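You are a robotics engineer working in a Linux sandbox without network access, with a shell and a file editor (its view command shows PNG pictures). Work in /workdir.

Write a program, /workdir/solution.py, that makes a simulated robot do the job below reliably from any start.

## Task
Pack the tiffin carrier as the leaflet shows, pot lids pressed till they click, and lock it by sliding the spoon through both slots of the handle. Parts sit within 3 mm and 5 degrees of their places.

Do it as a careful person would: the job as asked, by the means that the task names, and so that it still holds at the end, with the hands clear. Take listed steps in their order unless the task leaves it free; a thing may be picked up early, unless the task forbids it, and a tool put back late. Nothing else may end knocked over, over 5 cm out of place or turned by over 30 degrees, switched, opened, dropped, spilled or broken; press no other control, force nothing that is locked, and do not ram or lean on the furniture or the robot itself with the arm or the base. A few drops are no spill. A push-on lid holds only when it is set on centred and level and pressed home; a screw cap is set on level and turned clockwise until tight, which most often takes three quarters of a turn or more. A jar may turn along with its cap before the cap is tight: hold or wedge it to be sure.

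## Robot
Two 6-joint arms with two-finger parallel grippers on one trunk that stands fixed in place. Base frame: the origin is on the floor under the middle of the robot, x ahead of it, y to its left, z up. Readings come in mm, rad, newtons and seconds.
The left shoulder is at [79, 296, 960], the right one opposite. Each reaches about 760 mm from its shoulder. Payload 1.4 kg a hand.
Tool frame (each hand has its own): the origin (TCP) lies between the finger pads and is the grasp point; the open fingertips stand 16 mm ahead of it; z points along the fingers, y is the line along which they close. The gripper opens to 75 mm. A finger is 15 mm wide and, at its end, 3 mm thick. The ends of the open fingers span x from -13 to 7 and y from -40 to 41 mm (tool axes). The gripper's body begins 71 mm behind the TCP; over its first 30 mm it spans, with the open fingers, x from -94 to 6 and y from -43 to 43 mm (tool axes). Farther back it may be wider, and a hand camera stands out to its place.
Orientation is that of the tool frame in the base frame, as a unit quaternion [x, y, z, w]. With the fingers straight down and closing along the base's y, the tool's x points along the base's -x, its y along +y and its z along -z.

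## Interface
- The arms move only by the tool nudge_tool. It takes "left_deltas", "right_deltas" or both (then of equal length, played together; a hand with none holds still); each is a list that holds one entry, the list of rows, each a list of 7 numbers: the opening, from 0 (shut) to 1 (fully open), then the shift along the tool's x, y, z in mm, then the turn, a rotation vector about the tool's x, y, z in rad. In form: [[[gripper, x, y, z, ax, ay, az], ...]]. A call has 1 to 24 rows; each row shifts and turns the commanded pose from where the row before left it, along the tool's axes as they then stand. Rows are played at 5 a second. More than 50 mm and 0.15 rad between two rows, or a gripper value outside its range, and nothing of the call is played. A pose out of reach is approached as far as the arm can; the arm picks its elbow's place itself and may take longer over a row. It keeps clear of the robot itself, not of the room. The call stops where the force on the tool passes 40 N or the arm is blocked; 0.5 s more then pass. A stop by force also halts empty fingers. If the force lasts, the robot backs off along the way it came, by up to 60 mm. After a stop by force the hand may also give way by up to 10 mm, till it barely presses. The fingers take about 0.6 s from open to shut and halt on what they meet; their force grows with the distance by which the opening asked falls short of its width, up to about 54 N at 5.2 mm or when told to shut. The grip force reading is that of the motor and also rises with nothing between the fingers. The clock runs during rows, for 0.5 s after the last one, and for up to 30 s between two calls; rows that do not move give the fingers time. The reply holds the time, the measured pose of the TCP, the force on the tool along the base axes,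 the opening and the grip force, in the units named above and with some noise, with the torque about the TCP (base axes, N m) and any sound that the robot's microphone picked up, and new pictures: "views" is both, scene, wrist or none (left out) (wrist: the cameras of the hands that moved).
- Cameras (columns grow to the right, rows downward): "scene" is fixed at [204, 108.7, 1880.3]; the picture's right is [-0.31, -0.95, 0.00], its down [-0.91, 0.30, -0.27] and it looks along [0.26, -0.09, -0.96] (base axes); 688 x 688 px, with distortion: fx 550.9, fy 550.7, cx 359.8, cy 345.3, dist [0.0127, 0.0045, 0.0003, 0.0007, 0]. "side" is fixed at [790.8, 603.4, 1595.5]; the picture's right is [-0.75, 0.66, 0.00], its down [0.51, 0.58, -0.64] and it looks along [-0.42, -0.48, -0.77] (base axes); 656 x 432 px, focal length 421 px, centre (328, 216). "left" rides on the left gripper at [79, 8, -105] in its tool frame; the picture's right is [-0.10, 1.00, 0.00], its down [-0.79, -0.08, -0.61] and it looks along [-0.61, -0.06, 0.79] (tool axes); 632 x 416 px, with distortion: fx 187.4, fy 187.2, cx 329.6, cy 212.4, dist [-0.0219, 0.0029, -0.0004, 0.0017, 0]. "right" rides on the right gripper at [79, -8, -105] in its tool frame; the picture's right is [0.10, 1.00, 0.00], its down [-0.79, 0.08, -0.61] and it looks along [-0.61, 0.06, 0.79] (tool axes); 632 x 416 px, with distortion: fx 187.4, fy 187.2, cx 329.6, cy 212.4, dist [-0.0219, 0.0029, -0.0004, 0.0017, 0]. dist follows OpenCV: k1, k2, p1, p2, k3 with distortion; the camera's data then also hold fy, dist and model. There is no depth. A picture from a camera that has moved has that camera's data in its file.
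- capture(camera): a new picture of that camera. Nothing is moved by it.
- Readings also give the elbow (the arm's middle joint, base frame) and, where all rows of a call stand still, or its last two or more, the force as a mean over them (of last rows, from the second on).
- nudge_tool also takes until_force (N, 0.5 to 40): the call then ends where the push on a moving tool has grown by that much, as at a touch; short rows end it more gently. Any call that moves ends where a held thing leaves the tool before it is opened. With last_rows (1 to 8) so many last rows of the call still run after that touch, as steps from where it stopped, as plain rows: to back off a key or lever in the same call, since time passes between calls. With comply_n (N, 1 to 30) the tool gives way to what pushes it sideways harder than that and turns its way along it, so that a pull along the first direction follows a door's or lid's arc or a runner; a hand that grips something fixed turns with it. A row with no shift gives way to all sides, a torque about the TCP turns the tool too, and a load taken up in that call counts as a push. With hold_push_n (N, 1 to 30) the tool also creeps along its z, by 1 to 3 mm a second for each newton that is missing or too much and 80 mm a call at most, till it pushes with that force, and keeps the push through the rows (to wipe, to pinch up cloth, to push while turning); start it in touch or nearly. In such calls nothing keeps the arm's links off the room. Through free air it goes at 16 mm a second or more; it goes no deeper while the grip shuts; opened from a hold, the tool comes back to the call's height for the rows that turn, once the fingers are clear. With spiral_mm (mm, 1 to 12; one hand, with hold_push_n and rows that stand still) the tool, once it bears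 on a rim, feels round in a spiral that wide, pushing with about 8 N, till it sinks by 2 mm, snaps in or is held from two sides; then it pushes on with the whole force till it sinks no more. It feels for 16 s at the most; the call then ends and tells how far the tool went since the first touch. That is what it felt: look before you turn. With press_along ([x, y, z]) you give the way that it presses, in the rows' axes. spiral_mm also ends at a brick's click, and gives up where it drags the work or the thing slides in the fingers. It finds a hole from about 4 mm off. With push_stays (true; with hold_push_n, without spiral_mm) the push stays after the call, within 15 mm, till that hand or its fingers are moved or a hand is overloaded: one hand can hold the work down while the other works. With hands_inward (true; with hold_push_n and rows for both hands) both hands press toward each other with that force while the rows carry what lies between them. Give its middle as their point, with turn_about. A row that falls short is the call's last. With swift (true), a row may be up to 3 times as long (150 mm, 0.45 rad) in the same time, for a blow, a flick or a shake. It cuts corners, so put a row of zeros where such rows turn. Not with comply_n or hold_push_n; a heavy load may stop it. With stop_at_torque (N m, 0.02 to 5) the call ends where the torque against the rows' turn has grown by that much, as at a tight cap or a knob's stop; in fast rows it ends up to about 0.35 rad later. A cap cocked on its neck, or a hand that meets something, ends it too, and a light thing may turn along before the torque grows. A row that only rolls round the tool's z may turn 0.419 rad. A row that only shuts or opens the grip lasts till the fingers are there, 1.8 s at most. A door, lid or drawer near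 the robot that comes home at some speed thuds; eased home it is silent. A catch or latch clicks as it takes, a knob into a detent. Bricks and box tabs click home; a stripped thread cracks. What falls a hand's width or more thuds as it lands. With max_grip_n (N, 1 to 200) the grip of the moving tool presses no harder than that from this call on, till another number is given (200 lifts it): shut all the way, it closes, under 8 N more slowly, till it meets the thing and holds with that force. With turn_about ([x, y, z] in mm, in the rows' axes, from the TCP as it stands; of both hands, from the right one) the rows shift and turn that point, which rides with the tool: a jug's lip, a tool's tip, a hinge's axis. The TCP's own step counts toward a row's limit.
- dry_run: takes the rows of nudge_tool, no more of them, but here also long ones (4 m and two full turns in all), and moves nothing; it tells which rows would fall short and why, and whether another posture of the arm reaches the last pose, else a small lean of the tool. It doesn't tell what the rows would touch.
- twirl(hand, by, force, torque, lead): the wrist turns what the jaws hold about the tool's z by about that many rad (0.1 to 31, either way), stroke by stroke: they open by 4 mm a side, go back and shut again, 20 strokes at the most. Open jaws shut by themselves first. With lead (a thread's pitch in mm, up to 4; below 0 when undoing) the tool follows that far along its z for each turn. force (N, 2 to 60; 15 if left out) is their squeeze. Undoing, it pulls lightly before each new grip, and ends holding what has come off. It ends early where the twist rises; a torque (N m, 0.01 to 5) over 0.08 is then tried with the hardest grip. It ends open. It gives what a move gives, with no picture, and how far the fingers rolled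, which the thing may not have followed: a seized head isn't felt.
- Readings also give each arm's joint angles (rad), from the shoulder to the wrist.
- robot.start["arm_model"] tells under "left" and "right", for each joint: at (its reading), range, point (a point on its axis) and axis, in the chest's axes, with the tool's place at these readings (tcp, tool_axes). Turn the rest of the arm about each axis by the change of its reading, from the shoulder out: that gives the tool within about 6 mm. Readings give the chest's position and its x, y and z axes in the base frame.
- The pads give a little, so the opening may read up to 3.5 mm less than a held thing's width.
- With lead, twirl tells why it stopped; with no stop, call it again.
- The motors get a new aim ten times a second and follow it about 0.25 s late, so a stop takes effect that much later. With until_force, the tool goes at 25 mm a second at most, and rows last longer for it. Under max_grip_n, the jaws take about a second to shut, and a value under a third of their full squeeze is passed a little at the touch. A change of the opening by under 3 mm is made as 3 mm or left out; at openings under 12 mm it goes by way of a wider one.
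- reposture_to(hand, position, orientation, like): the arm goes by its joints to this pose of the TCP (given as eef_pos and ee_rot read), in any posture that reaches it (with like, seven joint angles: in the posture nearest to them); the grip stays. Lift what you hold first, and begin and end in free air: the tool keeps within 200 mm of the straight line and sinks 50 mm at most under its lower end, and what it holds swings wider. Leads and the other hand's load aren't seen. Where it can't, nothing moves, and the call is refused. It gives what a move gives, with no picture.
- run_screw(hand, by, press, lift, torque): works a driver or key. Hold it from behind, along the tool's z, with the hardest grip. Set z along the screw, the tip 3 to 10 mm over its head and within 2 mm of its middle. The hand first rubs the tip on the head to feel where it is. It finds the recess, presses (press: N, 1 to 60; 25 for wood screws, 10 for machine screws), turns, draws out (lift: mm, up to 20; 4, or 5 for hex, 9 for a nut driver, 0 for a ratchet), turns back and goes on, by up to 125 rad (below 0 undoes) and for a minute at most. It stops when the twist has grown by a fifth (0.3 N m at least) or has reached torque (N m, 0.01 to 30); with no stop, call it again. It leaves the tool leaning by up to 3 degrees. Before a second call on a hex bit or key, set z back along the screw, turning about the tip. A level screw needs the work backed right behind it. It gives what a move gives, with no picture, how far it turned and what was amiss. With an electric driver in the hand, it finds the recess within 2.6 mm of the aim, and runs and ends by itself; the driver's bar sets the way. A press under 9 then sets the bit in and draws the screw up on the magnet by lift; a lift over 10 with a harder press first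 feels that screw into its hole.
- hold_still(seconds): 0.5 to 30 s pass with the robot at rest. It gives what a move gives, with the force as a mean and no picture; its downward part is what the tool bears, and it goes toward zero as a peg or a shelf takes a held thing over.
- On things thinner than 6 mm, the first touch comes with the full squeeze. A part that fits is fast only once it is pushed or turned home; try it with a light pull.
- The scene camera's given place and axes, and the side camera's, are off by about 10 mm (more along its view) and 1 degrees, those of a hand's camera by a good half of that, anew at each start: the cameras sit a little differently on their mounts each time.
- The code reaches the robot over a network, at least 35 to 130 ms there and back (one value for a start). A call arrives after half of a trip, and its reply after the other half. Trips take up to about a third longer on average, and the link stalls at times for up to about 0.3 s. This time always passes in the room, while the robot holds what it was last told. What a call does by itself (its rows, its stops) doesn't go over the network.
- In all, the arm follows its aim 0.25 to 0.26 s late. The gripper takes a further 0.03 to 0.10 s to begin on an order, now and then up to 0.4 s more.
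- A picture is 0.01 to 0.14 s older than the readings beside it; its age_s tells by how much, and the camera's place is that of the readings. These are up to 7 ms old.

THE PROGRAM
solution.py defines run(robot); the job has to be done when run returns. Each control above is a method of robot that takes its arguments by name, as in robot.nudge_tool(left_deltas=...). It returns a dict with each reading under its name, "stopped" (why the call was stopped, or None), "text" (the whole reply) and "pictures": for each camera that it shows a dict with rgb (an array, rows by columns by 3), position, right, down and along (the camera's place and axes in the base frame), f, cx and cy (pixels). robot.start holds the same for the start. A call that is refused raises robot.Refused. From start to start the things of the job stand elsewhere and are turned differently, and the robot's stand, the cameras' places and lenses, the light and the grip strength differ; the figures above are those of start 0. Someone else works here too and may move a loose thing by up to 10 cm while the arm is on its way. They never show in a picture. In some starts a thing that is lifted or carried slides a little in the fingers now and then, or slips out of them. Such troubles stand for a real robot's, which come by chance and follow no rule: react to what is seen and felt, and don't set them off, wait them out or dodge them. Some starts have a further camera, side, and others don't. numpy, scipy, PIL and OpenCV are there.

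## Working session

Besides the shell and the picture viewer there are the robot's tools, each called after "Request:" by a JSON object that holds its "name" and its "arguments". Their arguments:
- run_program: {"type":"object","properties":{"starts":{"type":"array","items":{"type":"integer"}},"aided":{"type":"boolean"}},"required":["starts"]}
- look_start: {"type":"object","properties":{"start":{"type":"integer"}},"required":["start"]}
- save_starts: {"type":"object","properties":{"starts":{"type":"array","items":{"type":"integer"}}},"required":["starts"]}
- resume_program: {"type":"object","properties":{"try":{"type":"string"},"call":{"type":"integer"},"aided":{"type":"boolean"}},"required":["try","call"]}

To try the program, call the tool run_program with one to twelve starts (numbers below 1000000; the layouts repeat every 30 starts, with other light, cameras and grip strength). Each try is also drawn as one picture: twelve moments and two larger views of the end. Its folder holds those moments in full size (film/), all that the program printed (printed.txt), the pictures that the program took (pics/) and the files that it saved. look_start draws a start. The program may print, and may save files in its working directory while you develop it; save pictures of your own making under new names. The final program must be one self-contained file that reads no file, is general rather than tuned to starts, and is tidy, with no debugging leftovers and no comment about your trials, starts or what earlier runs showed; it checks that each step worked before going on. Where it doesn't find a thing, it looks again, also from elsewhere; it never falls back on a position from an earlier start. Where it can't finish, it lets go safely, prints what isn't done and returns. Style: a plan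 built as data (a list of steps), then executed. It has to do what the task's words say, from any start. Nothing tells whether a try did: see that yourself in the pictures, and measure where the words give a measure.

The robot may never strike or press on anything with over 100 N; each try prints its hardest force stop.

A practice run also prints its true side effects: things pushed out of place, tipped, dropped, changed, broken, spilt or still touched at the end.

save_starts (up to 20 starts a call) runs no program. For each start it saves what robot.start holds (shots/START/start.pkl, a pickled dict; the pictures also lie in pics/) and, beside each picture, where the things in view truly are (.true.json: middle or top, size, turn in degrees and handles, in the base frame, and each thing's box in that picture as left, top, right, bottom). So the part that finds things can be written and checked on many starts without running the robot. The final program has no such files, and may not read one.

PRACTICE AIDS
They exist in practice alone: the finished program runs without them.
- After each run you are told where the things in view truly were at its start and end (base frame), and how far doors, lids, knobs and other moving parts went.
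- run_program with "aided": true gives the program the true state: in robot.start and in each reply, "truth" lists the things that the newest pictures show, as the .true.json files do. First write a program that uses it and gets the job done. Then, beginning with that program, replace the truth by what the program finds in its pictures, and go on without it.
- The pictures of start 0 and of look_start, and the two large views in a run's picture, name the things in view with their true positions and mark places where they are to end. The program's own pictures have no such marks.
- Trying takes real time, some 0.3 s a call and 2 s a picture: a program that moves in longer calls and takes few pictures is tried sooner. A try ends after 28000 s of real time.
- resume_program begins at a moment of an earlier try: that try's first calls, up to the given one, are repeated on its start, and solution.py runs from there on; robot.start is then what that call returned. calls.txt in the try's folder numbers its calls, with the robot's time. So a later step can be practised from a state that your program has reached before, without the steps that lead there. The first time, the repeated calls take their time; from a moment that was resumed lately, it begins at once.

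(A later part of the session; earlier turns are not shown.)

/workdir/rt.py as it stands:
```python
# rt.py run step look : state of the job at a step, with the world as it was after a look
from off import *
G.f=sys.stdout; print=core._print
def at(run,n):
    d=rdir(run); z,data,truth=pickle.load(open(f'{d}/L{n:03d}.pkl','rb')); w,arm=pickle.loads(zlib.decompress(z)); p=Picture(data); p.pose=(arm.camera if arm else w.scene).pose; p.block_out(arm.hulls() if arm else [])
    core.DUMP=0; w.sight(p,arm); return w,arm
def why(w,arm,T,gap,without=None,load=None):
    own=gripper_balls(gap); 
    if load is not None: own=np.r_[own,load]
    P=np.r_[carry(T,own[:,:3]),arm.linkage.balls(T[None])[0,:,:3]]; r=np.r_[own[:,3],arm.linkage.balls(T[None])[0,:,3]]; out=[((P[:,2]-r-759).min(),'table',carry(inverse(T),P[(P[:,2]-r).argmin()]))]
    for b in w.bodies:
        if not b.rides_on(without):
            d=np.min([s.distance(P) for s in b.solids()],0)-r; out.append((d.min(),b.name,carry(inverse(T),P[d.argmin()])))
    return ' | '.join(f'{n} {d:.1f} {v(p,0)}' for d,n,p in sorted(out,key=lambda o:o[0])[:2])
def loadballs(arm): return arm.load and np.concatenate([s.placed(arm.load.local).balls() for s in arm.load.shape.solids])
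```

```bash
cd /workdir; grep -n "find_heading" src/*.py; sed -n '/def find_heading/,/^    def [a-z_]*(self/p' src/s7*.py | head -80; cat t2.py | head -60
```

```text
src/s7_world.py:252:    def find_heading(self, body, pictures, margin=0):
src/s7_world.py:300:                self.find_heading(body, pictures)
src/s9_job.py:312:        if handling is TIN and self.world.find_heading(part, [picture], margin=80):
    def find_heading(self, body, pictures, margin=0):
        """Turns a nearly round body to where its lugs, rings or straps show better by a margin. Tells whether it did."""
        def fit(frame, picture):
            eye = carry(inverse(frame), picture.pose[:3, 3])
            points, spans = body.shape.points[body.shape.plain:], body.shape.spans[body.shape.plain:]
            shown = picture.shows(carry(frame, points)) & ~hidden_by(body.shape.solids, eye, points)
            pixels, ahead = (picture.project(carry(frame, p[shown])) for p in (points, points + spans))
            tangents = ahead - pixels
            return picture.edge_score(pixels, tangents[:, ::-1] * [1, -1], 1) @ np.minimum(np.linalg.norm(tangents, axis=1), 4)

        turns = headings(1.5, 42 if body.in_hand else 360 / len(body.shape.turns))
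        fits = np.array([sum(fit(body.pose @ way, picture) for picture in pictures) for way in turns])
        askew = np.abs(turns[:, 0, 1]) > 0.06
        best = turns[np.argmax(fits - askew * (0.15 * np.abs(fits) + margin))]
        turned = abs(yaw_of(best)) > 3.5
        if turned:
            body.settle(body.parent, body.pose @ best, doubt(2, 0.3, 0.3, 2))
        return turned

    def glance(self, arm, place, farthest):
from rt import *
import re,time
w,arm=at('030_start92',13); d=rdir('030_start92'); z,data,_=pickle.load(open(f'{d}/L013.pkl','rb')); p=Picture(data); p.pose=arm.camera.pose; p.block_out(arm.hulls())
b=arm.load; y=yaw_of(b.pose); print(w.find_heading(b,[p],80),yaw_of(b.pose)-y); w.sight(p,arm); print(yaw_of(b.pose)-y,b.support)
for run in '030_start92 030_start103 030_start98 030_start93 030_start63 030_start90 030_start95 029_start61 029_start82 029_start55 029_start65 029_start73 029_start78 029_start89'.split():
    L=open(rdir(run)+'/log.txt').read(); t=L[:L.index('REHEARSE')]; ns=[int(n) for n in re.findall(r'LOOK (\d+)',t)]; pics={}
    for n in ns:
        _,a,p,_=look(run,n); pics[0 if a is None else n]=p
    w,_,_,_=look(run,ns[-1]); w.tell_tins_apart([b for b in w.bodies if b.name.endswith('tin')],list(pics.values())); out=''; t0=time.time()
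    for name in 'red tin','green tin','yellow tin','frame':
        b=w[name]; b.local=b.local@turn(Z,180*(name=='red tin')); y=yaw_of(b.pose); r=w.find_heading(b,list(pics.values())); y1=yaw_of(b.pose); out+=f' {name} {y:.0f} {r} {y1:.0f} |'
    print(run,len(pics),out,'%.0fs'%(time.time()-t0), 'old red %.0f'%yaw_of(state(run,1).world['red tin'].pose))
```

```bash
cd /workdir; cat src/s7*.py
```

```text
# ---------------------------------------------------------------- the arms

class Setback(Exception):
    """A step did not go as planned. `lost` are the things that are not where they were taken to be."""

    def __init__(self, reason, lost=()):
        super().__init__(reason)
        self.lost = list(lost)


class Arm:
    """Moves one hand to true poses, making up for the arm's known errors and for its friction."""

    WIDEST, NEAR = 75.0, 3.5
    PLAY = doubt(0.6, 0.6, 0.15, 0.15)
    MOUNT = np.r_[3.3, 3.3, 8, np.radians([0.37] * 3)]

    def __init__(self, robot, belief, side):
        start = robot.start
        self.robot, self.belief, self.side, self.sign = robot, belief, side, 1 if side == "left" else -1
        self.linkage = Linkage(start["arm_model"][side], np.array(start["chest position"]))
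        self.command, self.bias = self.reading_in(start), np.zeros(6)
        self.flange = Flange(belief, self.linkage, self.command)
        self.hand = Node(belief, self.flange, np.eye(4), self.PLAY)
        mount = inverse(self.command) @ Picture(start["pictures"][side]).pose
        self.camera = Node(belief, self.hand, mount, self.MOUNT)
        self.fingers = Body(belief, "fingers", Shape(), self.hand)
        self.gap, self.opening = start[side + "_finger_gap"], self.WIDEST
        self.force, self.squeeze, self.load, self.sounds, self.passed = np.zeros(3), 0.0, None, [], []

    @property
    def pose(self):
        return self.hand.pose

    def reading_in(self, reply):
        return pose(reply[self.side + "_eef_pos"], Rotation.from_quat(reply[self.side + "_ee_rot"]).as_matrix())

    def read(self, reply):
        reading = self.reading_in(reply)
        distance, angle = apart(self.flange.reading, reading)
        keep = np.exp(-distance / 150 - angle / 30)
        self.hand.local = from_vector(keep * to_vector(self.hand.local))
        self.belief.loosen(self.hand, np.diag(self.PLAY) * np.sqrt(1 - keep ** 2), keep)
        self.flange.read(reading)
        self.gap, self.squeeze = reply[self.side + "_finger_gap"], reply[self.side + "_finger_force"]
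        self.force = np.array(reply[self.side + "_wrist_force"], float)
        if reply.get("heard"):
            self.sounds.append(str(reply["heard"]))

    def room(self, targets):
        """How many degrees true poses of the tool leave to the arm's limits."""
        return self.linkage.room(targets @ inverse(self.flange.offset(self.linkage.error_modes(targets))))

    def aim(self, target):
        """The command that brings the tool to a true pose."""
        reading = self.flange.reading_for(target @ inverse(self.hand.local))
        return moved(reading, self.bias[:3]) @ from_vector(np.r_[0, 0, 0, self.bias[3:]])

    def miss(self, target):
        """What the tool lacks to a true pose: a shift in the world's axes and a turn in its own."""
        return np.r_[target[:3, 3] - self.pose[:3, 3], to_vector(inverse(self.pose) @ target)[3:]]

    def play(self, commands, **options):
        """Runs through commanded poses. A stop by the robot is a setback."""
        for first in range(0, len(commands), 24):
            poses = [self.command, *commands[first:first + 24]]
            rows = [[self.opening / self.WIDEST, *to_vector(inverse(a) @ b).tolist()] for a, b in zip(poses, poses[1:])]
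            reply = self.robot.nudge_tool(**{self.side + "_deltas": [rows]}, **options)
            self.command = poses[-1]
            self.read(reply)
            short = [key for key in reply if "out of reach" in key]
            if reply["stopped"] or short:
                self.command = self.flange.reading
                raise Setback(f"the {self.side} arm was stopped: {reply['stopped'] or short[0]}")

    def slide(self, command):
        self.play(between(self.command, command, 14, 4))

    def go(self, corners):
        """Moves through free air along straight lines, with a rest at each corner."""
        commands, start, step = [], self.pose, 32 if self.load else 45
        for corner in corners:
            for target in between(start, corner, step, step / 5.6):
                previous = commands[-1] if commands else self.command
                commands += list(between(previous, self.aim(target), 49, 8.4))
            commands, start = commands + commands[-1:], corner
        self.passed += corners
        self.play(commands[:-1])
        self.bias += 0.5 * self.miss(corners[-1])

    def error(self, target, way=0 * Z):
        """How far the fingers and their load are from a pose; a miss along the way counts half."""
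        points = np.r_[ring(25, 0), carry(self.load.local, self.load.shape.points[::8])] if self.load else ring(25, 0)
        misses = carry(target, points) - carry(self.pose, points)
        return np.sqrt(np.mean(dot(misses, misses) - 0.75 * (misses @ way) ** 2))

    def is_blocked(self, way):
        return (self.command - self.flange.reading)[:3, 3] @ way > 4 and -self.force @ way > 7

    def creep(self, target, tolerance, leg=50, give=np.inf):
        """Moves straight to a pose and corrects what friction leaves. Tells whether it got there.

        It eases off where the force rises, or where something holds the hand back by more than `give`.
        """
        way = unit(self.miss(target)[:3]) * (np.linalg.norm(self.miss(target)[:3]) > 3)
        points, bias = list(between(self.pose, target, leg, 20)), self.bias.copy()
        self.passed.append(target)
        for k, point in enumerate(points + [target] * 3):
            self.slide(self.aim(point))
            if self.is_blocked(way) or np.linalg.norm((self.bias - bias + self.miss(point))[:3]) > give:
                error, self.bias = self.error(target), bias
                self.slide(self.aim(self.pose))
                return error < self.NEAR
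            self.bias += 0.7 * self.miss(point)
            if k >= len(points) - 1 and self.error(target, way) < tolerance:
                return True
        return self.error(target) < self.NEAR

    def press_down(self):
        """Presses straight down, harder each time till something clicks, and eases off. Tells whether it clicked."""
        def clicked():
            return any(word in sound for sound in self.sounds for word in ("snap", "click"))

        start = self.command
        for force in range(0, 36, 5):
            if clicked() or self.force[2] > 28:
                break
            self.slide(self.linkage.exerting(moved(start, -5 * Z), -force * Z))
        self.slide(start)
        return clicked()

    def open_to(self, gap):
        self.opening = float(min(gap, self.WIDEST))
        self.play([self.command], max_grip_n=200)

    def grip(self, opening, force):
        """Shuts the fingers on a thing, as far as an opening or a force. A call that ends early is made again."""
        self.opening = opening
        try:
            self.play([self.command] * 2, max_grip_n=force)
        except Setback:
            self.play([self.command] * 2)

    def holds(self, width):
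        return self.squeeze > 0.7 and self.gap > 0.5 and abs(self.gap - width + 1) < 4

    def hulls(self):
        """The convex pieces of the gripper that its camera sees."""
        pieces = [cuts[k:k + 2].reshape(-1, 3) for cuts in finger_cuts(self.gap) for k in range(len(cuts) - 1)]
        return [carry(self.pose, corners) for corners in pieces + [PALM, MOTOR]]

    def viewpoint(self, place, farthest):
        """A pose above all things from which the camera sees a place on the table."""
        way = (place - self.linkage.base)[:2]
        distance = np.clip(np.linalg.norm(way) - 80, 220, farthest)
        heading = np.degrees(np.arctan2(way[1], way[0]))
        return pose((*(self.linkage.base[:2] + distance * unit(way)), TABLE_HEIGHT + 250)) @ pointing(heading, distance / 10 - 20)

    def parking(self):
        return self.viewpoint(self.linkage.base + [80, 200 * self.sign, 0], 220)


# ---------------------------------------------------------------- the table and what stands on it

TABLE_HEIGHT = 759.0
WITHIN_REACH = (200, -660), (780, 660)

# The things, in the order in which they are sought, and how many there are of each.
THINGS = [("leaflet", leaflet_shape(), 1), ("pot lid", pot_lid_shape(), 3), ("spoon", spoon_shape(), 1),
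          ("carrier lid", lid_shape(), 1), ("red tin", tin_shape("red"), 1), ("green tin", tin_shape("green"), 1),
          ("yellow tin", tin_shape("yellow"), 1), ("frame", frame_shape(), 1),
          ("pot", pot_shape(), 3), ("white laddoo", laddoo_shape("white"), 2), ("roll", roll_shape(), 3),
          ("orange laddoo", laddoo_shape("orange"), 2), ("handle", handle_shape(), 1), ("divider", divider_shape(), 1)]


class World:
    """All that the program knows of the things, the hands and the cameras."""

    def __init__(self, robot):
        self.robot, self.belief = robot, Belief()
        self.arms = [Arm(robot, self.belief, side) for side in ("left", "right")]
        self.bodies = [Body(self.belief, name, shape) for name, shape, count in THINGS for _ in range(count)]
        self.scene = Node(self.belief, None, Picture(robot.start["pictures"]["scene"]).pose,
                          np.r_[10, 10, 20, np.radians([1, 1, 1])])

    def __getitem__(self, name):
        return next(body for body in self.bodies if body.name == name)

    def solids(self, without=None):
        return [solid for body in self.bodies if not body.rides_on(without) for solid in body.solids()]

    def fit(self, body):
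        """How well the last picture showed a body, with what rides on it, where it is taken to be."""
        riders = [other for other in self.bodies if other.rides_on(body)]
        return sum(other.seen * other.support for other in riders) / max(sum(other.seen for other in riders), 40)

    def take_picture(self, arm=None):
        name = arm.side if arm else "scene"
        picture = Picture(self.robot.capture(camera=name)["pictures"][name])
        picture.pose = (arm.camera if arm else self.scene).pose
        picture.block_out(arm.hulls() if arm else [])
        return picture

    def sight(self, picture, arm=None):
        """Corrects all estimates by a picture of an arm's camera, or of the scene camera."""
        if arm is None:
            return Sighting(self.belief, picture, self.scene, self.bodies).run([self.bodies])
        arm.fingers.own_shape = gripper_shape(arm.gap, arm.sign)
        standing = [body for body in self.bodies if body is not arm.load]
        return Sighting(self.belief, picture, arm.camera, self.bodies, arm.fingers).run([[arm.fingers], standing])

    def look(self, arm):
        picture = self.take_picture(arm)
        self.sight(picture, arm)
        return picture

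    def locate(self, sought, pictures):
        """Puts things where the pictures show them best on the table, clear of all the others."""
        search = Search(pictures, *WITHIN_REACH, TABLE_HEIGHT)
        known = [body for body in self.bodies if body not in sought and body.parent is None]

        def is_free(places):
            solids = [solid for other in self.bodies if any(map(other.rides_on, known)) for solid in other.solids()]
            raised = places + 10 * Z
            free = np.any([p.shows(raised) & ~hidden_by(solids, p.pose[:3, 3], raised) for p in pictures], axis=0)
            for other in known:
                local = carry(inverse(other.pose), places)
                free &= np.hypot(local[:, 0], local[:, 1]) > other.shape.radius + body.shape.radius
                free &= (local[:, 0] < 100) | (other.name != "leaflet")
            return free

        for body in sorted(sought, key=self.bodies.index):
            frame = search.best(body.shape, is_free)
            if frame is None:
                raise Setback(f"the {body.name} is nowhere to be seen", sought)
            body.settle(None, frame, doubt(4, 0.3, 0.3, 4) if tilt_of(frame) < 1 else doubt(4, 4, 6, 0))
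            known.append(body)

    def tell_tins_apart(self, tins, pictures):
        """The tins differ in the colour of their bands."""
        solids = self.solids()

        def votes(colour, tin):
            spots = carry(tin.pose, TIN_BAND)
            return sum(picture.likeness(colour, picture.project(spots))
                       @ (picture.shows(spots) & ~hidden_by(solids, picture.pose[:3, 3], spots)) for picture in pictures)

        order = max(permutations(tins), key=lambda order: sum(votes(a.name.split()[0], b) for a, b in zip(tins, order)))
        for tin, frame in zip(tins, [tin.pose for tin in order]):
            tin.local = frame

    def find_heading(self, body, pictures, margin=0):
        """Turns a nearly round body to where its lugs, rings or straps show better by a margin. Tells whether it did."""
        def fit(frame, picture):
            eye = carry(inverse(frame), picture.pose[:3, 3])
            points, spans = body.shape.points[body.shape.plain:], body.shape.spans[body.shape.plain:]
            shown = picture.shows(carry(frame, points)) & ~hidden_by(body.shape.solids, eye, points)
            pixels, ahead = (picture.project(carry(frame, p[shown])) for p in (points, points + spans))
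            tangents = ahead - pixels
            return picture.edge_score(pixels, tangents[:, ::-1] * [1, -1], 1) @ np.minimum(np.linalg.norm(tangents, axis=1), 4)

        turns = headings(1.5, 42 if body.in_hand else 360 / len(body.shape.turns))
        fits = np.array([sum(fit(body.pose @ way, picture) for picture in pictures) for way in turns])
        askew = np.abs(turns[:, 0, 1]) > 0.06
        best = turns[np.argmax(fits - askew * (0.15 * np.abs(fits) + margin))]
        turned = abs(yaw_of(best)) > 3.5
        if turned:
            body.settle(body.parent, body.pose @ best, doubt(2, 0.3, 0.3, 2))
        return turned

    def glance(self, arm, place, farthest):
        """A parked hand goes out to look at a place, and comes back."""
        arm.go([arm.viewpoint(place, farthest)])
        picture = self.look(arm)
        arm.go([arm.parking()])
        return picture

    def survey(self, sought):
        """With the arms parked, finds things in the scene's picture and has the hands' cameras bear that out."""
        pictures, doubtful = [self.take_picture()], sought
        laden = {body.parent for body in self.bodies}
        for farthest in (300, 470, 400, 470, 350) if sought else ():
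            for body in laden.intersection(doubtful):
                body.loosen(doubt(15 if farthest == 300 else 45, 0.3, 0.3, 10))
            self.locate([body for body in doubtful if body not in laden], pictures)
            self.sight(pictures[0])
            for arm in self.arms:
                own = [body.pose[:3, 3] for body in doubtful if arm.sign * body.pose[1, 3] >= 0]
                if own:
                    pictures.append(self.glance(arm, np.mean(own, 0) if farthest == 300 else own[0], farthest))
                    doubtful = [body for body in doubtful if not body.shows_well()]
            if not doubtful:
                break
        for body in laden.intersection(doubtful):
            if self.fit(body) < 0.22:
                raise Setback(f"the {body.name} is nowhere to be seen", sought)
        self.tell_tins_apart([body for body in sought if body.name.endswith("tin")], pictures)
        for body in sought:
            if body.name.endswith(("tin", "frame")) and body not in laden:
                self.find_heading(body, pictures)
```

```bash
cd /workdir; cat src/s6*.py; grep -n "def headings" -A6 src/s1*.py; grep -n "def tin_shape" -A42 src/s2*.py
```

```text
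# ---------------------------------------------------------------- finding things on the table

class Search:
    """Scores a shape at every place and heading on a patch of the table, in several pictures at once."""

    CELL, LEVEL, BORDER = 3.0, 4.0, 75
    TANGENTS = np.r_[[turn(Z, k * 180 / DIRECTIONS)[:3, 0] for k in range(DIRECTIONS)], [Z]]

    def __init__(self, pictures, low, high, height):
        margin = self.BORDER * self.CELL
        xs, ys = (np.arange(low[k] - margin, high[k] + margin, self.CELL) for k in (0, 1))
        self.cells = np.stack(np.meshgrid(xs, ys, [height], indexing="ij"), -1)[:, :, 0].astype(np.float32)
        self.places = self.window(self.cells, (0, 0))
        self.pictures, self.found = pictures, {}

    def window(self, image, offset):
        i, j = self.BORDER + np.clip(np.round(np.asarray(offset[:2]) / self.CELL).astype(int), -self.BORDER, self.BORDER)
        return image[i:i + image.shape[0] - 2 * self.BORDER, j:j + image.shape[1] - 2 * self.BORDER]

    def view(self, picture, level):
        """The cells' pixels at a height, their slopes along x, y and z, and how well the picture shows them."""
        pixels, above = (picture.project(self.cells + np.float32((level * self.LEVEL + z) * Z)).astype(np.float32) for z in (0, 1))
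        slopes = np.stack([*np.gradient(pixels, self.CELL, axis=(0, 1)), above - pixels], -1)
        area = np.abs(slopes[..., 0, 0] * slopes[..., 1, 1] - slopes[..., 0, 1] * slopes[..., 1, 0])
        return picture, pixels, slopes, picture.sample(picture.free, pixels) * np.minimum(4 * area, 1)

    def layer(self, views, sought):
        """How clearly a colour, or an edge along one of TANGENTS, shows over each cell in the views of one height."""
        total = count = 0
        for picture, pixels, slopes, shown in views:
            if sought in COLOURS:
                value = picture.likeness(sought, pixels)
            else:
                tangents = sum(slopes[..., k] * float(part) for k, part in enumerate(self.TANGENTS[sought]) if part)
                value = picture.edge_score(pixels, tangents[..., ::-1] * np.float32([1, -1]), 1.5)
            total, count = total + value * shown, count + shown
        return (total / (count + 1)).astype(np.float32)

    def marks(self, shape):
        """What is to show of a shape, by level and by colour or tangent: in which rest, where, and with what weight."""
        eye, marks = np.array([1, 2, 3000.0]), defaultdict(lambda: defaultdict(list))
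        points, spans = shape.outline(eye)
        shown = np.flatnonzero(~hidden_by(shape.solids, eye, points))
        shown = shown[evenly(np.where(shown < shape.plain, 0.3, 1), min(len(shown), 90))]
        for k, rest in enumerate(shape.rests):
            ways = np.abs(unit(spans[shown]) @ rest[:3, :3].T @ self.TANGENTS.T)
            own = [(point, way.argmax(), 1 / len(shown)) for point, way in zip(carry(rest, points[shown]), ways) if way.max() > 0.92]
            for spots, weight in (shape.spots, 0.5), (shape.around, -0.4):
                own += [(spot, shape.colour, weight / len(spots)) for spot in carry(rest, spots)]
            for point, sought, weight in own:
                marks[round(point[2] / self.LEVEL)][sought].append((k, point, np.float32(weight)))
        return marks

    def scores(self, shape):
        """For each place, the best score among the poses in which the shape may rest, and which pose has it."""
        scores = np.zeros((len(shape.rests),) + self.places.shape[:2], np.float32)
        for level, by_kind in self.marks(shape).items():
            views = [self.view(picture, level) for picture in self.pictures]
            for sought, marks in by_kind.items():
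                layer = self.layer(views, sought)
                for k, point, weight in marks:
                    scores[k] += weight * self.window(layer, point)
        return scores.max(0), scores.argmax(0)

    def best(self, shape, is_free):
        """The likeliest pose of a shape among the places that are free, or None."""
        if shape not in self.found:
            self.found[shape] = self.scores(shape)
        scores, which = self.found[shape]
        order = np.argsort(-scores, axis=None)[:5000]
        places = self.places.reshape(-1, 3)[order].astype(float)
        free = is_free(places)
        return moved(shape.rests[which.flat[order[free.argmax()]]], places[free.argmax()]) if free.any() else None


93:def headings(step, span=360):
94-    """Turns about z, a step apart, that cover a span of degrees."""
95-    return np.array([turn(Z, angle) for angle in np.arange(-span / 2, span / 2, step)])
96-
97-
98-def evenly(weights, count):
99-    """So many indices, spread in proportion to the weights."""
30:def tin_shape(colour):
31-    shape = Shape(60, headings(6, 180), STILL if colour == "red" else HALF_TURNS, slack=0.5)
32-    for radius, z in (TIN_RADIUS, TIN_HEIGHT), (TIN_BORE, TIN_HEIGHT), (TIN_RADIUS, 34.3), (TIN_RADIUS, 12.3):
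33-        shape.circle(shift(z=z), radius)
34-    shape.plain = len(shape.points)
35-    shape.rod((0, 0, 12), (0, 0, 54), TIN_RADIUS)
36-    shape.tube(TIN_BORE, TIN_RADIUS, 6, TIN_HEIGHT)
37-    shape.tube(0, 61, 0, TIN_FLOOR)
38-    shape.tube(58, 62, TIN_FLOOR, 7)
39-    for side in HALF_TURNS:
40-        for x, y, z in (17.4, 75.8, 50), (15, 73.3, 50), (17.4, 75.8, 40.2):
41-            shape.path(carry(side, [(-x, 65, z), (-x, y, z), (x, y, z), (x, 65, z)]), spacing=1.8)
42-        shape.box((-17.5, 73.2, 40), (17.5, 76, 50), side)
43-        shape.box((-17.5, 65, 40), (-15, 76, 50), side)
44-        shape.box((15, 65, 40), (17.5, 76, 50), side)
45-    if colour == "red":
46-        for seat in SEATS:
47-            shape.circle(seat @ shift(z=4.4), 22.2)
48-    if colour == "yellow":
49-        for x in -51, -17, 17, 51:
50-            shape.box((x - 1.2, -28, TIN_FLOOR), (x + 1.2, 28, 10))
51-    shape.paint("steel", ring(64.5, TIN_HEIGHT), ring(73, TIN_HEIGHT))
52-    return shape
53-
54-
55-def pot_shape():
56-    shape = Shape(18, slack=0.2, **ROUND)
57-    shape.circle(shift(z=35), 19.7)
58-    shape.circle(shift(z=35), 18)
59-    shape.rod((0, 0, 3), (0, 0, 34), 19.8)
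60-    shape.tube(18.2, 20, 0, 35)
61-    shape.tube(0, 18.2, 0, 29.4)
62-    shape.paint("chutney", ring(9, 29.5), ring(27, 29.5))
63-    return shape
64-
65-
66-def pot_lid_shape():
67-    shape = Shape(20, slack=0.15, **ROUND)
68-    shape.circle(shift(z=11.5), 22.4)
69-    shape.circle(shift(z=0.1), 22.7)
70-    shape.tube(0, 22.7, 0, 11)
71-    shape.paint("blue", ring(15, 11), ring(30, 8))
72-    return shape
```

```bash
cd /workdir; cat src/s9*.py
```

```text
# ---------------------------------------------------------------- how each part is handled

@dataclass
class Handling:
    """The tool's poses on a part to choose from, and the part's width between the pads.

    The fingers close in through the openings of `shut`, to the last one as far as `force` lets them, and the part may
    then lie `unsure` mm off. They are `spare` wider than the part as they come and `release` wider as they leave.
    Where they don't fit in beside it, they let it go from one of the `drops`, each a height and its cost. It keeps a
    share `skid` of the pads' slant as it falls; `slant` is what that slant costs. It sits right if it leans by less
    than `lean` degrees.
    """
    grips: np.ndarray
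    width: float
    shut: tuple = (0,)
    force: float = 200.0
    unsure: float = 0.6
    spare: float = 12.0
    release: float = 4.0
    drops: tuple = ((0, 0),)
    skid: float = 0.0
    slant: float = 0.0
    lift: float = 55.0
    lean: float = 5.0


def grips(places, holds, rolls=(0,)):
    return np.array([place @ turn(X, roll) @ hold for place, hold, roll in product(places, holds, rolls)])


def both_ways(places):
    return [place @ way for place in places for way in HALF_TURNS]


ACROSS = turn(Z, 90)
TIN_RIMS = both_ways([way @ shift(0, 64, TIN_HEIGHT) for way in headings(10) if abs(way[1, 1]) < 0.9])
TIN = Handling(grips(TIN_RIMS, [pinch(20, pitch) for pitch in range(10, 61, 10)]), 3, spare=20, release=12, lean=2.6)
LADDOO = Handling(grips([shift(z=17.3)], [nip(3.5, 13.5, pitch) for pitch in range(0, 51, 5)], range(-10, 11, 5)),
                  37, shut=(34,), force=3, unsure=1.6, release=3, drops=((14, 0), (17, 1), (20, 2.5), (23, 6), (27, 11)))
HANDLING = {
    "frame": Handling(grips(both_ways([shift(0, 69, STRAP_TOP - 11)]), [nip(-2, 3, pitch) for pitch in range(10, 61, 10)]),
                      2.8, spare=22, release=16, lift=12),
    "red tin": TIN, "green tin": TIN, "yellow tin": TIN, "orange laddoo": LADDOO, "white laddoo": LADDOO,
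    "pot": Handling(grips([shift(z=35)], [pinch(10, pitch) for pitch in range(0, 56, 5)]),
                    40, shut=(37,), force=15, release=3, drops=((0, 0), (4, 2))),
    "pot lid": Handling(grips([shift(z=11)], [pinch(7, pitch) for pitch in range(0, 56, 5)]), 45.5, release=3),
    "divider": Handling(grips(both_ways([turn(Z, 45) @ shift(x, 0, 36) for x in range(24, 36, 2)]),
                              [pinch(16, pitch) for pitch in (20, 30, 40, 45, 50)]), 2.6, spare=20, release=10),
    "roll": Handling(grips([shift(0, y, 10.3) @ ACROSS for y in range(-12, 13, 6)],
                           [nip(2.5, 13, pitch) for pitch in range(0, 51, 5)], (-20, -10, -5, 0, 5, 10, 20)),
                     21, shut=(25.6, 19.55), force=1.5, spare=11, skid=0.8, slant=25,
                     drops=((0, 0), (4, 0.5), (8, 1), (12, 2), (16, 3), (21, 5), (26, 9))),
    "carrier lid": Handling(grips([shift(z=24)], [pinch(8, pitch) for pitch in range(10, 51, 5)]),
                            28.4, force=40, spare=16, release=10, lean=2.6),
    "handle": Handling(grips([shift(z=70.3) @ ACROSS], [nip(-2, 6, pitch) for pitch in range(0, 51, 10)], range(-75, 76, 15)),
                       17, release=10),
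    "spoon": Handling(grips([shift(0, -88.2, 2.5) @ ACROSS], [nip(-2, 6, pitch) for pitch in range(10, 51, 5)], (-10, 0, 10)),
                      34, release=10, slant=120),
}


# ---------------------------------------------------------------- the plan

@dataclass(eq=False)
class Step:
    """An action of the job on a part. Its place is given in the frame of its base, or in the world if it has none.

    The part comes by way of the `entry` offsets from that place, with a look at each. One that `clicks` is pressed home.
    """
    action: str
    name: str
    base: str = None
    place: np.ndarray = None
    entry: tuple = ()
    clicks: bool = False


def from_above(*heights):
    return tuple((0, 0, height) for height in heights + (0,))


def between_the_straps(height, *lower):
    return ((-80, 0, height),) + from_above(height, *lower)


PLAN = [
    Step("draw_near", "frame", entry=from_above(12)),
    Step("pack", "red tin", "frame", shift(z=FRAME_FLOOR), between_the_straps(172, 150, 12)),
    Step("clear_away", "handle", entry=from_above(55, 12)),
    *[Step("pack", "pot", "red tin", pose(seat[:3, 3]), from_above(65, 22, 8)) for seat in SEATS[::-1]],
    *[Step("pack", "pot lid", "red tin", pose(seat[:3, 3] + 28 * Z), from_above(38, 22, 11), clicks=True) for seat in SEATS[::-1]],
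    Step("lay_flat", "carrier lid", entry=from_above(55, 12)),
    Step("pack", "green tin", "frame", shift(z=FRAME_FLOOR + TIN_PITCH), between_the_straps(122, 100, 12)),
    Step("pack", "divider", "green tin", shift(z=TIN_FLOOR), from_above(65, 40, 12)),
    *[Step("pack", "orange laddoo", "green tin", shift(0, y, TIN_FLOOR), from_above(65, 35)) for y in (35, -35)],
    *[Step("pack", "white laddoo", "green tin", shift(x, 0, TIN_FLOOR), from_above(65, 35)) for x in (35, -35)],
    Step("pack", "yellow tin", "frame", shift(z=FRAME_FLOOR + 2 * TIN_PITCH), between_the_straps(72, 50, 12)),
    *[Step("pack", "roll", "yellow tin", shift(x, 0, TIN_FLOOR), from_above(65, 28)) for x in (34, 0, -34)],
    Step("pack", "carrier lid", "yellow tin", shift(z=TIN_PITCH), between_the_straps(14)),
    Step("pack", "handle", "frame", shift(z=169.5), from_above(60, 45, 28)),
    Step("pack", "spoon", "frame", shift(0, -16.3, 181.6), tuple((0, -y, 0) for y in (200, 184, 174, 160, 100, 50, 36, 20, 0))),
]


# ---------------------------------------------------------------- the job

@dataclass
class Way:
    """Which arm takes which part from where with what grip. The turns are those that leave the part as it is."""
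    cost: float
    arm: Arm
    part: Body
    origin: np.ndarray
    grip: np.ndarray
    put_turn: np.ndarray
    drop: float


class Job:
    """Carries out the steps of the plan."""

    ATTEMPTS = 5
    HOVER = 55.0
    GIVE = 8.0
    EASY = 10.0
    WORTH_A_MOVE = 6.0

    def __init__(self, robot):
        self.world = World(robot)
        self.frame = self.world["frame"]
        self.lost, self.packed, self.homes, self.frame_home = list(self.world.bodies), [], {}, None
        self.way, self.trail = None, []
        self.random = np.random.default_rng(0)

    # -------- choosing

    def goal(self, step):
        """Where a step's part belongs. A base that is alike from both sides is taken as it faces the robot."""
        if step.base is None:
            return step.place
        base = self.world[step.base]
        return min(base.pose @ base.shape.turns, key=lambda frame: abs(yaw_of(frame))) @ step.place

    def candidates(self, step):
        """The parts that a step may use; one that lies amiss in the carrier comes first."""
        parts = [body for body in self.world.bodies if body.name == step.name and body not in self.packed]
        return [part for part in parts if part.parent is not None] or parts

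    def choose(self, step, whim=0.0, reserve=0.0):
        """The easiest way to do a step that keeps a reserve to the arm's limits.

        With some whim, a way that is nearly as easy may be taken.
        """
        world, handling, parts, ways = self.world, HANDLING[step.name], self.candidates(step), []
        turns, goal = parts[0].shape.turns, self.goal(step)
        offsets = np.array(step.entry, float) @ goal[:3, :3].T
        offsets = np.concatenate([between(pose(b), pose(a), 35, 1)[:, :3, 3] for a, b in zip(offsets, offsets[1:])])
        for arm in world.arms:
            picks = []
            for part in parts:
                tools = part.pose @ turns[:, None] @ handling.grips
                paths = [tools, drawn_back(tools, 25), drawn_back(tools, self.HOVER), moved(tools, handling.lift * Z)]
                picks.append(strain(arm, np.stack(paths, 2), handling.width + handling.spare, world.solids(), 4))
            for drop, drop_cost in handling.drops if np.isfinite(picks).any() else ():
                tools = goal @ turns[:, None] @ handling.grips
                low = moved(tools, (drop - 4 * step.clicks) * Z)
                paths = [low, drawn_back(low, 30)] + [moved(tools, np.maximum(offset, (-np.inf, -np.inf, drop))) for offset in offsets]
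                puts = strain(arm, np.stack(paths, 2), handling.width + handling.release, world.solids(parts[0]), 2, reserve)
                puts += drop_cost + (handling.slant + 0.8 * drop) * np.abs(tools[..., 2, 1]) + whim * self.random.random(puts.shape[1])
                for part, pick in zip(parts, picks):
                    k = np.argmin(pick.min(0) + puts.min(0))
                    ways.append(Way(pick[:, k].min() + puts[:, k].min(), arm, part, part.pose @ turns[pick[:, k].argmin()],
                                    handling.grips[k], turns[puts[:, k].argmin()], drop))
        way = min(ways, key=lambda way: way.cost, default=None)
        if way is None or not np.isfinite(way.cost):
            raise Setback(f"the {step.name} is out of reach")
        return way

    def rehearse(self, step, place, limit=np.inf):
        """By how much the later steps would be harder than easy if a step left its part at a place. Gives up at a limit."""
        world, packed = self.world, list(self.packed)
        before = [(body, body.parent, body.local) for body in world.bodies]
        spare_place, world[step.name].local, total = self.spare_place(), place, 0.0
        for later in PLAN[PLAN.index(step) + 1:]:
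            if later.action == "clear_away":
                world[later.name].local = spare_place
            elif later.action == "pack" and total < limit:
                try:
                    way = self.choose(later, reserve=2)
                    part, cost = way.part, way.cost
                except Setback:
                    part, cost = self.candidates(later)[0], 100.0
                total += max(0.0, cost - self.EASY)
                part.parent = world[later.base]
                part.local = inverse(part.parent.pose) @ self.goal(later)
                self.packed.append(part)
        for body, parent, local in before:
            body.parent, body.local = parent, local
        self.packed = packed
        return total

    def spare_place(self):
        """The place on the table that the first tin leaves free."""
        tin = self.world["red tin"]
        return pose(self.homes.get(tin, tin.pose)[:3, 3])

    # -------- moving and looking

    def travel(self, arm, goal):
        """Moves by a clear way: briskly where there is room, else in corrected steps after a look at the load."""
        corners, held = [], arm.load and arm.load.local
        for corner, clear in route(arm, goal, self.world.solids(arm.load)):
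            if clear > (18 if arm.load else 12):
                corners.append(corner)
                continue
            if corners:
                arm.go(corners)
                corners = []
                self.watch(arm, *[arm.load] * bool(arm.load))
                if arm.load and max(apart(held, arm.load.local)) > 10:
                    raise Setback(f"the {arm.load.name} has slid in the fingers")
            if not arm.creep(corner, 3, leg=40 + 8 * max(clear, 0)):
                raise Setback(f"something is in the way of the {arm.side} hand")
        if corners:
            arm.go(corners)

    def park(self, arm):
        if apart(arm.pose, arm.parking())[0] > 60:
            self.travel(arm, arm.parking())

    def watch(self, arm, *bodies):
        """Looks closely at things, any of which may have shifted a little.

        Where one fits badly, it tries whether that thing or the hand lies farther off. Other things that have plainly
        left their places are noted as lost. Returns the picture.
        """
        world, belief, picture = self.world, self.world.belief, self.world.take_picture(arm)
        before, outcomes = belief.snapshot(), []

        def suppose(suspects, factor, sway=0):
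            belief.restore(before)
            belief.loosen(arm.hand, sway * np.diag(arm.PLAY))
            for body in {*bodies, *suspects}:
                body.may_have_moved(factor if body in suspects else 1)
            world.sight(picture, arm)
            if factor + sway > 3:
                for body in suspects:
                    body.may_have_moved(2)
                world.sight(picture, arm)
            outcomes.append((sum(body.seen * body.support for body in world.bodies) - 4 * factor - 2 * sway, belief.snapshot()))
            belief.restore(max(outcomes, key=lambda outcome: outcome[0])[1])

        def missing():
            return [body for body in world.bodies if body.is_missing() and body not in (*bodies, *self.lost)]

        def gone(least):
            return [body for body in bodies if body.parent is None and world.fit(body) < least
                    or body is arm.load and body.seen > 120 and body.support < least - 0.06]

        suppose([], 1)
        suspects = [body for body in bodies if world.fit(body) < 0.3] + missing()
        if suspects:
            suppose(suspects, 3)
        suspects = gone(0.24)
        if suspects:
            suppose(suspects, 8)
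            suppose(suspects, 1, sway=10)
        suspects = gone(0.24 if outcomes[0][0] < max(outcome[0] for outcome in outcomes) else 0.2)
        if suspects:
            belief.restore(before)
            raise Setback(f"the {suspects[0].name} is not where it was", suspects)
        self.lost += missing()
        picture.pose = arm.camera.pose
        return picture

    def around(self, step):
        """The things that a step's part goes into."""
        return [body for body in self.world.bodies if step.base and self.world[step.base].rides_on(body)]

    # -------- taking and putting

    def take(self, way, step):
        arm, part, handling = way.arm, way.part, HANDLING[step.name]
        leans = tilt_of(way.origin) > 3
        part.settle(part.parent, way.origin, doubt(2, 2, 2, 2) if leans or part.parent else doubt(2, 0.3, 0.3, 2))
        self.travel(arm, drawn_back(part.pose @ way.grip, self.HOVER))
        arm.open_to(handling.width + handling.spare)
        self.watch(arm, part)
        if self.lost:
            raise Setback(f"the {self.lost[0].name} has been moved")
        self.trail = [drawn_back(part.pose @ way.grip, self.HOVER)]
        if apart(arm.pose, self.trail[0])[0] > 4:
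            arm.creep(self.trail[0], 2.5)
            self.watch(arm, part)
        if not arm.creep(part.pose @ way.grip, 1.2, leg=30, give=self.GIVE):
            raise Setback(f"the fingers came down on the {part.name}", [part])
        for opening in handling.shut[:-1]:
            arm.open_to(opening)
        arm.grip(handling.shut[-1], handling.force)
        if not arm.holds(handling.width):
            raise Setback(f"the fingers missed the {part.name}", [part])
        if part.parent is None:
            self.homes[part], exits = part.pose, [handling.lift * Z]
        else:
            exits = np.array(step.entry[-2::-1]) @ self.goal(step)[:3, :3].T
        off_centre = (inverse(arm.pose) @ part.pose @ way.grip)[1, 3]
        part.settle(arm.hand, moved(part.pose, -off_centre * arm.pose[:3, 1]), doubt(handling.unsure, handling.unsure, 1, 1))
        arm.load, arm.sounds, arm.passed, self.trail = part, [], [], []
        for target in [moved(arm.pose, offset) for offset in exits]:
            arm.creep(target, 6, leg=60)
        picture = self.watch(arm, part)
        if handling is TIN and self.world.find_heading(part, [picture], margin=80):
            self.watch(arm, part)

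    def holding_at(self, way, step, offset):
        """The tool's pose when it holds the part at an offset from its place.

        A push-on lid is aimed a little short, since the soft wrist yields forward when it bears on the rim.
        """
        if apart(way.part.local, inverse(way.grip))[1] > (5 if step.clicks else 12):
            raise Setback(f"the {step.name} has turned in the fingers")
        offset = np.maximum(offset, (-np.inf, -np.inf, way.drop))
        tool = self.goal(step) @ pose(offset) @ way.put_turn @ inverse(way.part.local)
        skid = HANDLING[step.name].skid * way.drop * np.clip(tool[2, 1], -0.17, 0.17) * tool[:3, 1]
        return moved(tool, (skid + 1.3 * step.clicks * tool[:3, 2]) * [-1, -1, 0])

    def advance(self, way, step, start, end):
        """Brings the held part from one offset to the next. Where it catches, it tries again a little aside."""
        arm, is_last = way.arm, not any(end)
        across = (X, Y) if start[1] == end[1] else (X, Z)
        self.trail.append(arm.pose)
        for aside in [0 * X] + [size * axis for axis in across[::-1] for size in (1.5, -1.5)]:
            if aside.any():
                arm.creep(self.trail[-1], 3)
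                self.watch(arm, way.part, *self.around(step))
                arm.creep(self.holding_at(way, step, start + aside), 1.0)
            if arm.creep(self.holding_at(way, step, end + aside), 1.5 if is_last and not way.drop else 1.0, give=self.GIVE):
                if not is_last:
                    self.watch(arm, way.part, *self.around(step))
                if not (is_last and step.clicks) or arm.press_down():
                    return
        raise Setback(f"the {step.name} does not go in")

    def release(self, way, base):
        arm, part, handling = way.arm, way.part, HANDLING[way.part.name]
        if base is None or way.drop:
            floor = shift(z=TABLE_HEIGHT) if base is None else base.pose @ shift(z=TIN_FLOOR)
            above = inverse(floor) @ part.pose
            part.settle(base, floor @ shift(*above[:2, 3]) @ turn(Z, yaw_of(above)), doubt(2, 0.3, 0.3, 2))
        else:
            part.settle(base, part.pose, doubt(1.5, 1.5, 1.5, 1.5))
        arm.load, self.trail = None, []
        arm.open_to(max(handling.width, arm.gap + 1) + handling.release)
        arm.creep(drawn_back(arm.pose, 30), 6)

    def put(self, way, step):
        arm, part = way.arm, way.part
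        self.travel(arm, self.holding_at(way, step, step.entry[0]))
        part.may_have_moved(2)
        self.watch(arm, part, *self.around(step))
        if arm.error(self.holding_at(way, step, step.entry[0])) > 2.5:
            arm.creep(self.holding_at(way, step, step.entry[0]), 2)
        for start, end in zip(step.entry, step.entry[1:]):
            self.advance(way, step, start, end)
        self.release(way, step.base and self.world[step.base])
        self.watch(arm, part, *self.around(step))

    def move(self, step, whim):
        """Takes a part to its place and leaves it there."""
        self.way = way = self.choose(step, whim)
        for arm in self.world.arms:
            if arm is not way.arm:
                self.park(arm)
        self.take(way, step)
        self.put(way, step)

    def misfit(self, part, step):
        """How many mm a part is off its place, and by how many degrees it leans and is turned."""
        misses = [to_vector(inverse(self.goal(step) @ way) @ part.pose) * part.shape.shown for way in part.shape.turns]
        miss = min(misses, key=lambda miss: np.linalg.norm(miss[3:]))
        return np.linalg.norm(miss[:3] * [1, 1, 0.7]), np.degrees(np.hypot(*miss[3:5])), np.degrees(abs(miss[5]))

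    # -------- the actions

    def is_vacant(self, place, body):
        """Whether a tin could stand at a place if the body were away."""
        disc = carry(place, np.r_[ring(70, 8, 36), ring(35, 8)])
        return all(solid.distance(disc).min() > 12 for solid in self.world.solids(body))

    def move_if_easier(self, step, places, whim):
        """Moves a part to the best of some places if the later steps are then clearly easier."""
        part = self.world[step.name]
        best, least = None, self.rehearse(step, part.pose) - self.WORTH_A_MOVE
        for place in places:
            if least > (0 if best is None else 3) and self.is_vacant(place, part):
                total = self.rehearse(step, place, least)
                best, least = (place, total) if total < least else (best, least)
        if best is not None:
            self.move(replace(step, place=best), whim)

    def draw_near(self, step, whim):
        """Brings the empty frame better within reach, by less than 5 cm from where it was found."""
        home = min(self.frame_home @ HALF_TURNS, key=lambda frame: abs(yaw_of(frame)))
        shifts = [np.maximum(41 * turn(Z, angle)[:3, 0], (-35, -41, 0)) for angle in (180, 200, 160, 215, 145, 232, 250, 110)]
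        self.move_if_easier(step, [moved(home, offset) @ turn(Z, -16) for offset in shifts], whim)

    def clear_away(self, step, whim):
        """Takes the handle from in front of the frame if it would hinder the hands there."""
        self.move_if_easier(step, [self.spare_place()], whim)

    def lay_flat(self, step, whim):
        """A lid that leans on a tin is laid down beside it, so that it doesn't fall when the tin is lifted."""
        lid = self.world[step.name]
        if tilt_of(lid.pose) > 5:
            downhill, below = unit(lid.pose[:3, 2] * [1, 1, 0]), pose((*lid.pose[:2, 3], TABLE_HEIGHT))
            places = [moved(below, far * turn(Z, angle)[:3, :3] @ downhill) for far in (35, 50) for angle in (0, 30, -30, 60, -60)]
            place = next((place for place in places if self.is_vacant(place, lid)), self.spare_place())
            self.move(replace(step, place=place), whim)

    def pack(self, step, whim):
        self.move(step, whim)
        distance, lean, twist = self.misfit(self.way.part, step)
        if (distance > 4 or lean > HANDLING[step.name].lean or twist > 5) and not (self.way.drop or step.clicks):
            raise Setback(f"the {step.name} is {distance:.1f} mm and {max(lean, twist):.1f} degrees off its place")
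        self.packed.append(self.way.part)

    # -------- after a setback

    def free_hand(self):
        """Takes the working hand back out the way it came, and puts back what it still holds."""
        way, trail, self.way, self.trail = self.way, self.trail, None, []
        if way is None:
            return
        arm, part, handling = way.arm, way.part, HANDLING[way.part.name]
        if arm.load and not arm.holds(handling.width):
            part.settle(None, shift(), np.zeros(6))
            arm.load = None
            self.lost.append(part)
        if not arm.load and arm.opening < handling.width:
            arm.open_to(handling.width + handling.release)
        for target in trail[::-1]:
            arm.creep(target, 3)
        if arm.load:
            self.way = way
            self.put_back(way)
            self.way = None

    def put_back(self, way):
        """Sets the held part down at its home: level if the arm can, else with the hand as it took it."""
        arm, part, lift = way.arm, way.part, HANDLING[way.part.name].lift * Z
        tools = self.homes[part] @ part.shape.turns @ np.array([inverse(part.local), way.grip])[:, None]
        costs = strain(arm, np.stack([tools, moved(tools, lift)], 2), arm.gap + 8, self.world.solids(part), 4) + [[0], [3]]
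        tool = tools.reshape(-1, 4, 4)[costs.argmin()]
        self.travel(arm, moved(tool, lift))
        arm.creep(tool, 2, leg=15, give=self.GIVE)
        self.release(replace(way, drop=0), None)
        self.lost.append(part)

    def find_lost(self):
        for arm in self.world.arms:
            self.park(arm)
        self.world.survey([body for body in self.world.bodies if body in self.lost and body.parent is None])
        self.lost = []
        if self.frame_home is None:
            self.frame_home = self.frame.pose

    def do(self, step):
        """Does one step, and begins it anew after a setback."""
        for attempt in range(self.ATTEMPTS):
            try:
                self.free_hand()
                if self.lost:
                    self.find_lost()
                getattr(self, step.action)(step, whim=2.0 * attempt)
                self.way = None
                return True
            except Setback as setback:
                print(f"{step.name}: {setback}")
                self.lost += setback.lost
        return False

    def set_down(self):
        """Lowers what a hand could not put back till it rests on something, and lets go of it."""
        for arm in self.world.arms:
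            if arm.load:
                arm.creep(moved(arm.pose, (TABLE_HEIGHT - arm.load.pose[2, 3]) * Z), 2, leg=15, give=self.GIVE)
                arm.load = None
                arm.open_to(arm.gap + 12)
                arm.creep(drawn_back(arm.pose, 30), 6)

    def finish(self):
        """Lets go of whatever is held and takes the hands away."""
        for action in self.free_hand, self.set_down, *[partial(self.park, arm) for arm in self.world.arms]:
            try:
                action()
            except Setback as setback:
                print(setback)


def run(robot):
    job, steps = Job(robot), list(PLAN)
    while steps and job.do(steps[0]):
        steps.pop(0)
    job.finish()
    left = [step.name for step in steps if step.action == "pack"]
    print("Not done: " + ", ".join(left) if left else "The carrier is packed and locked.")
```

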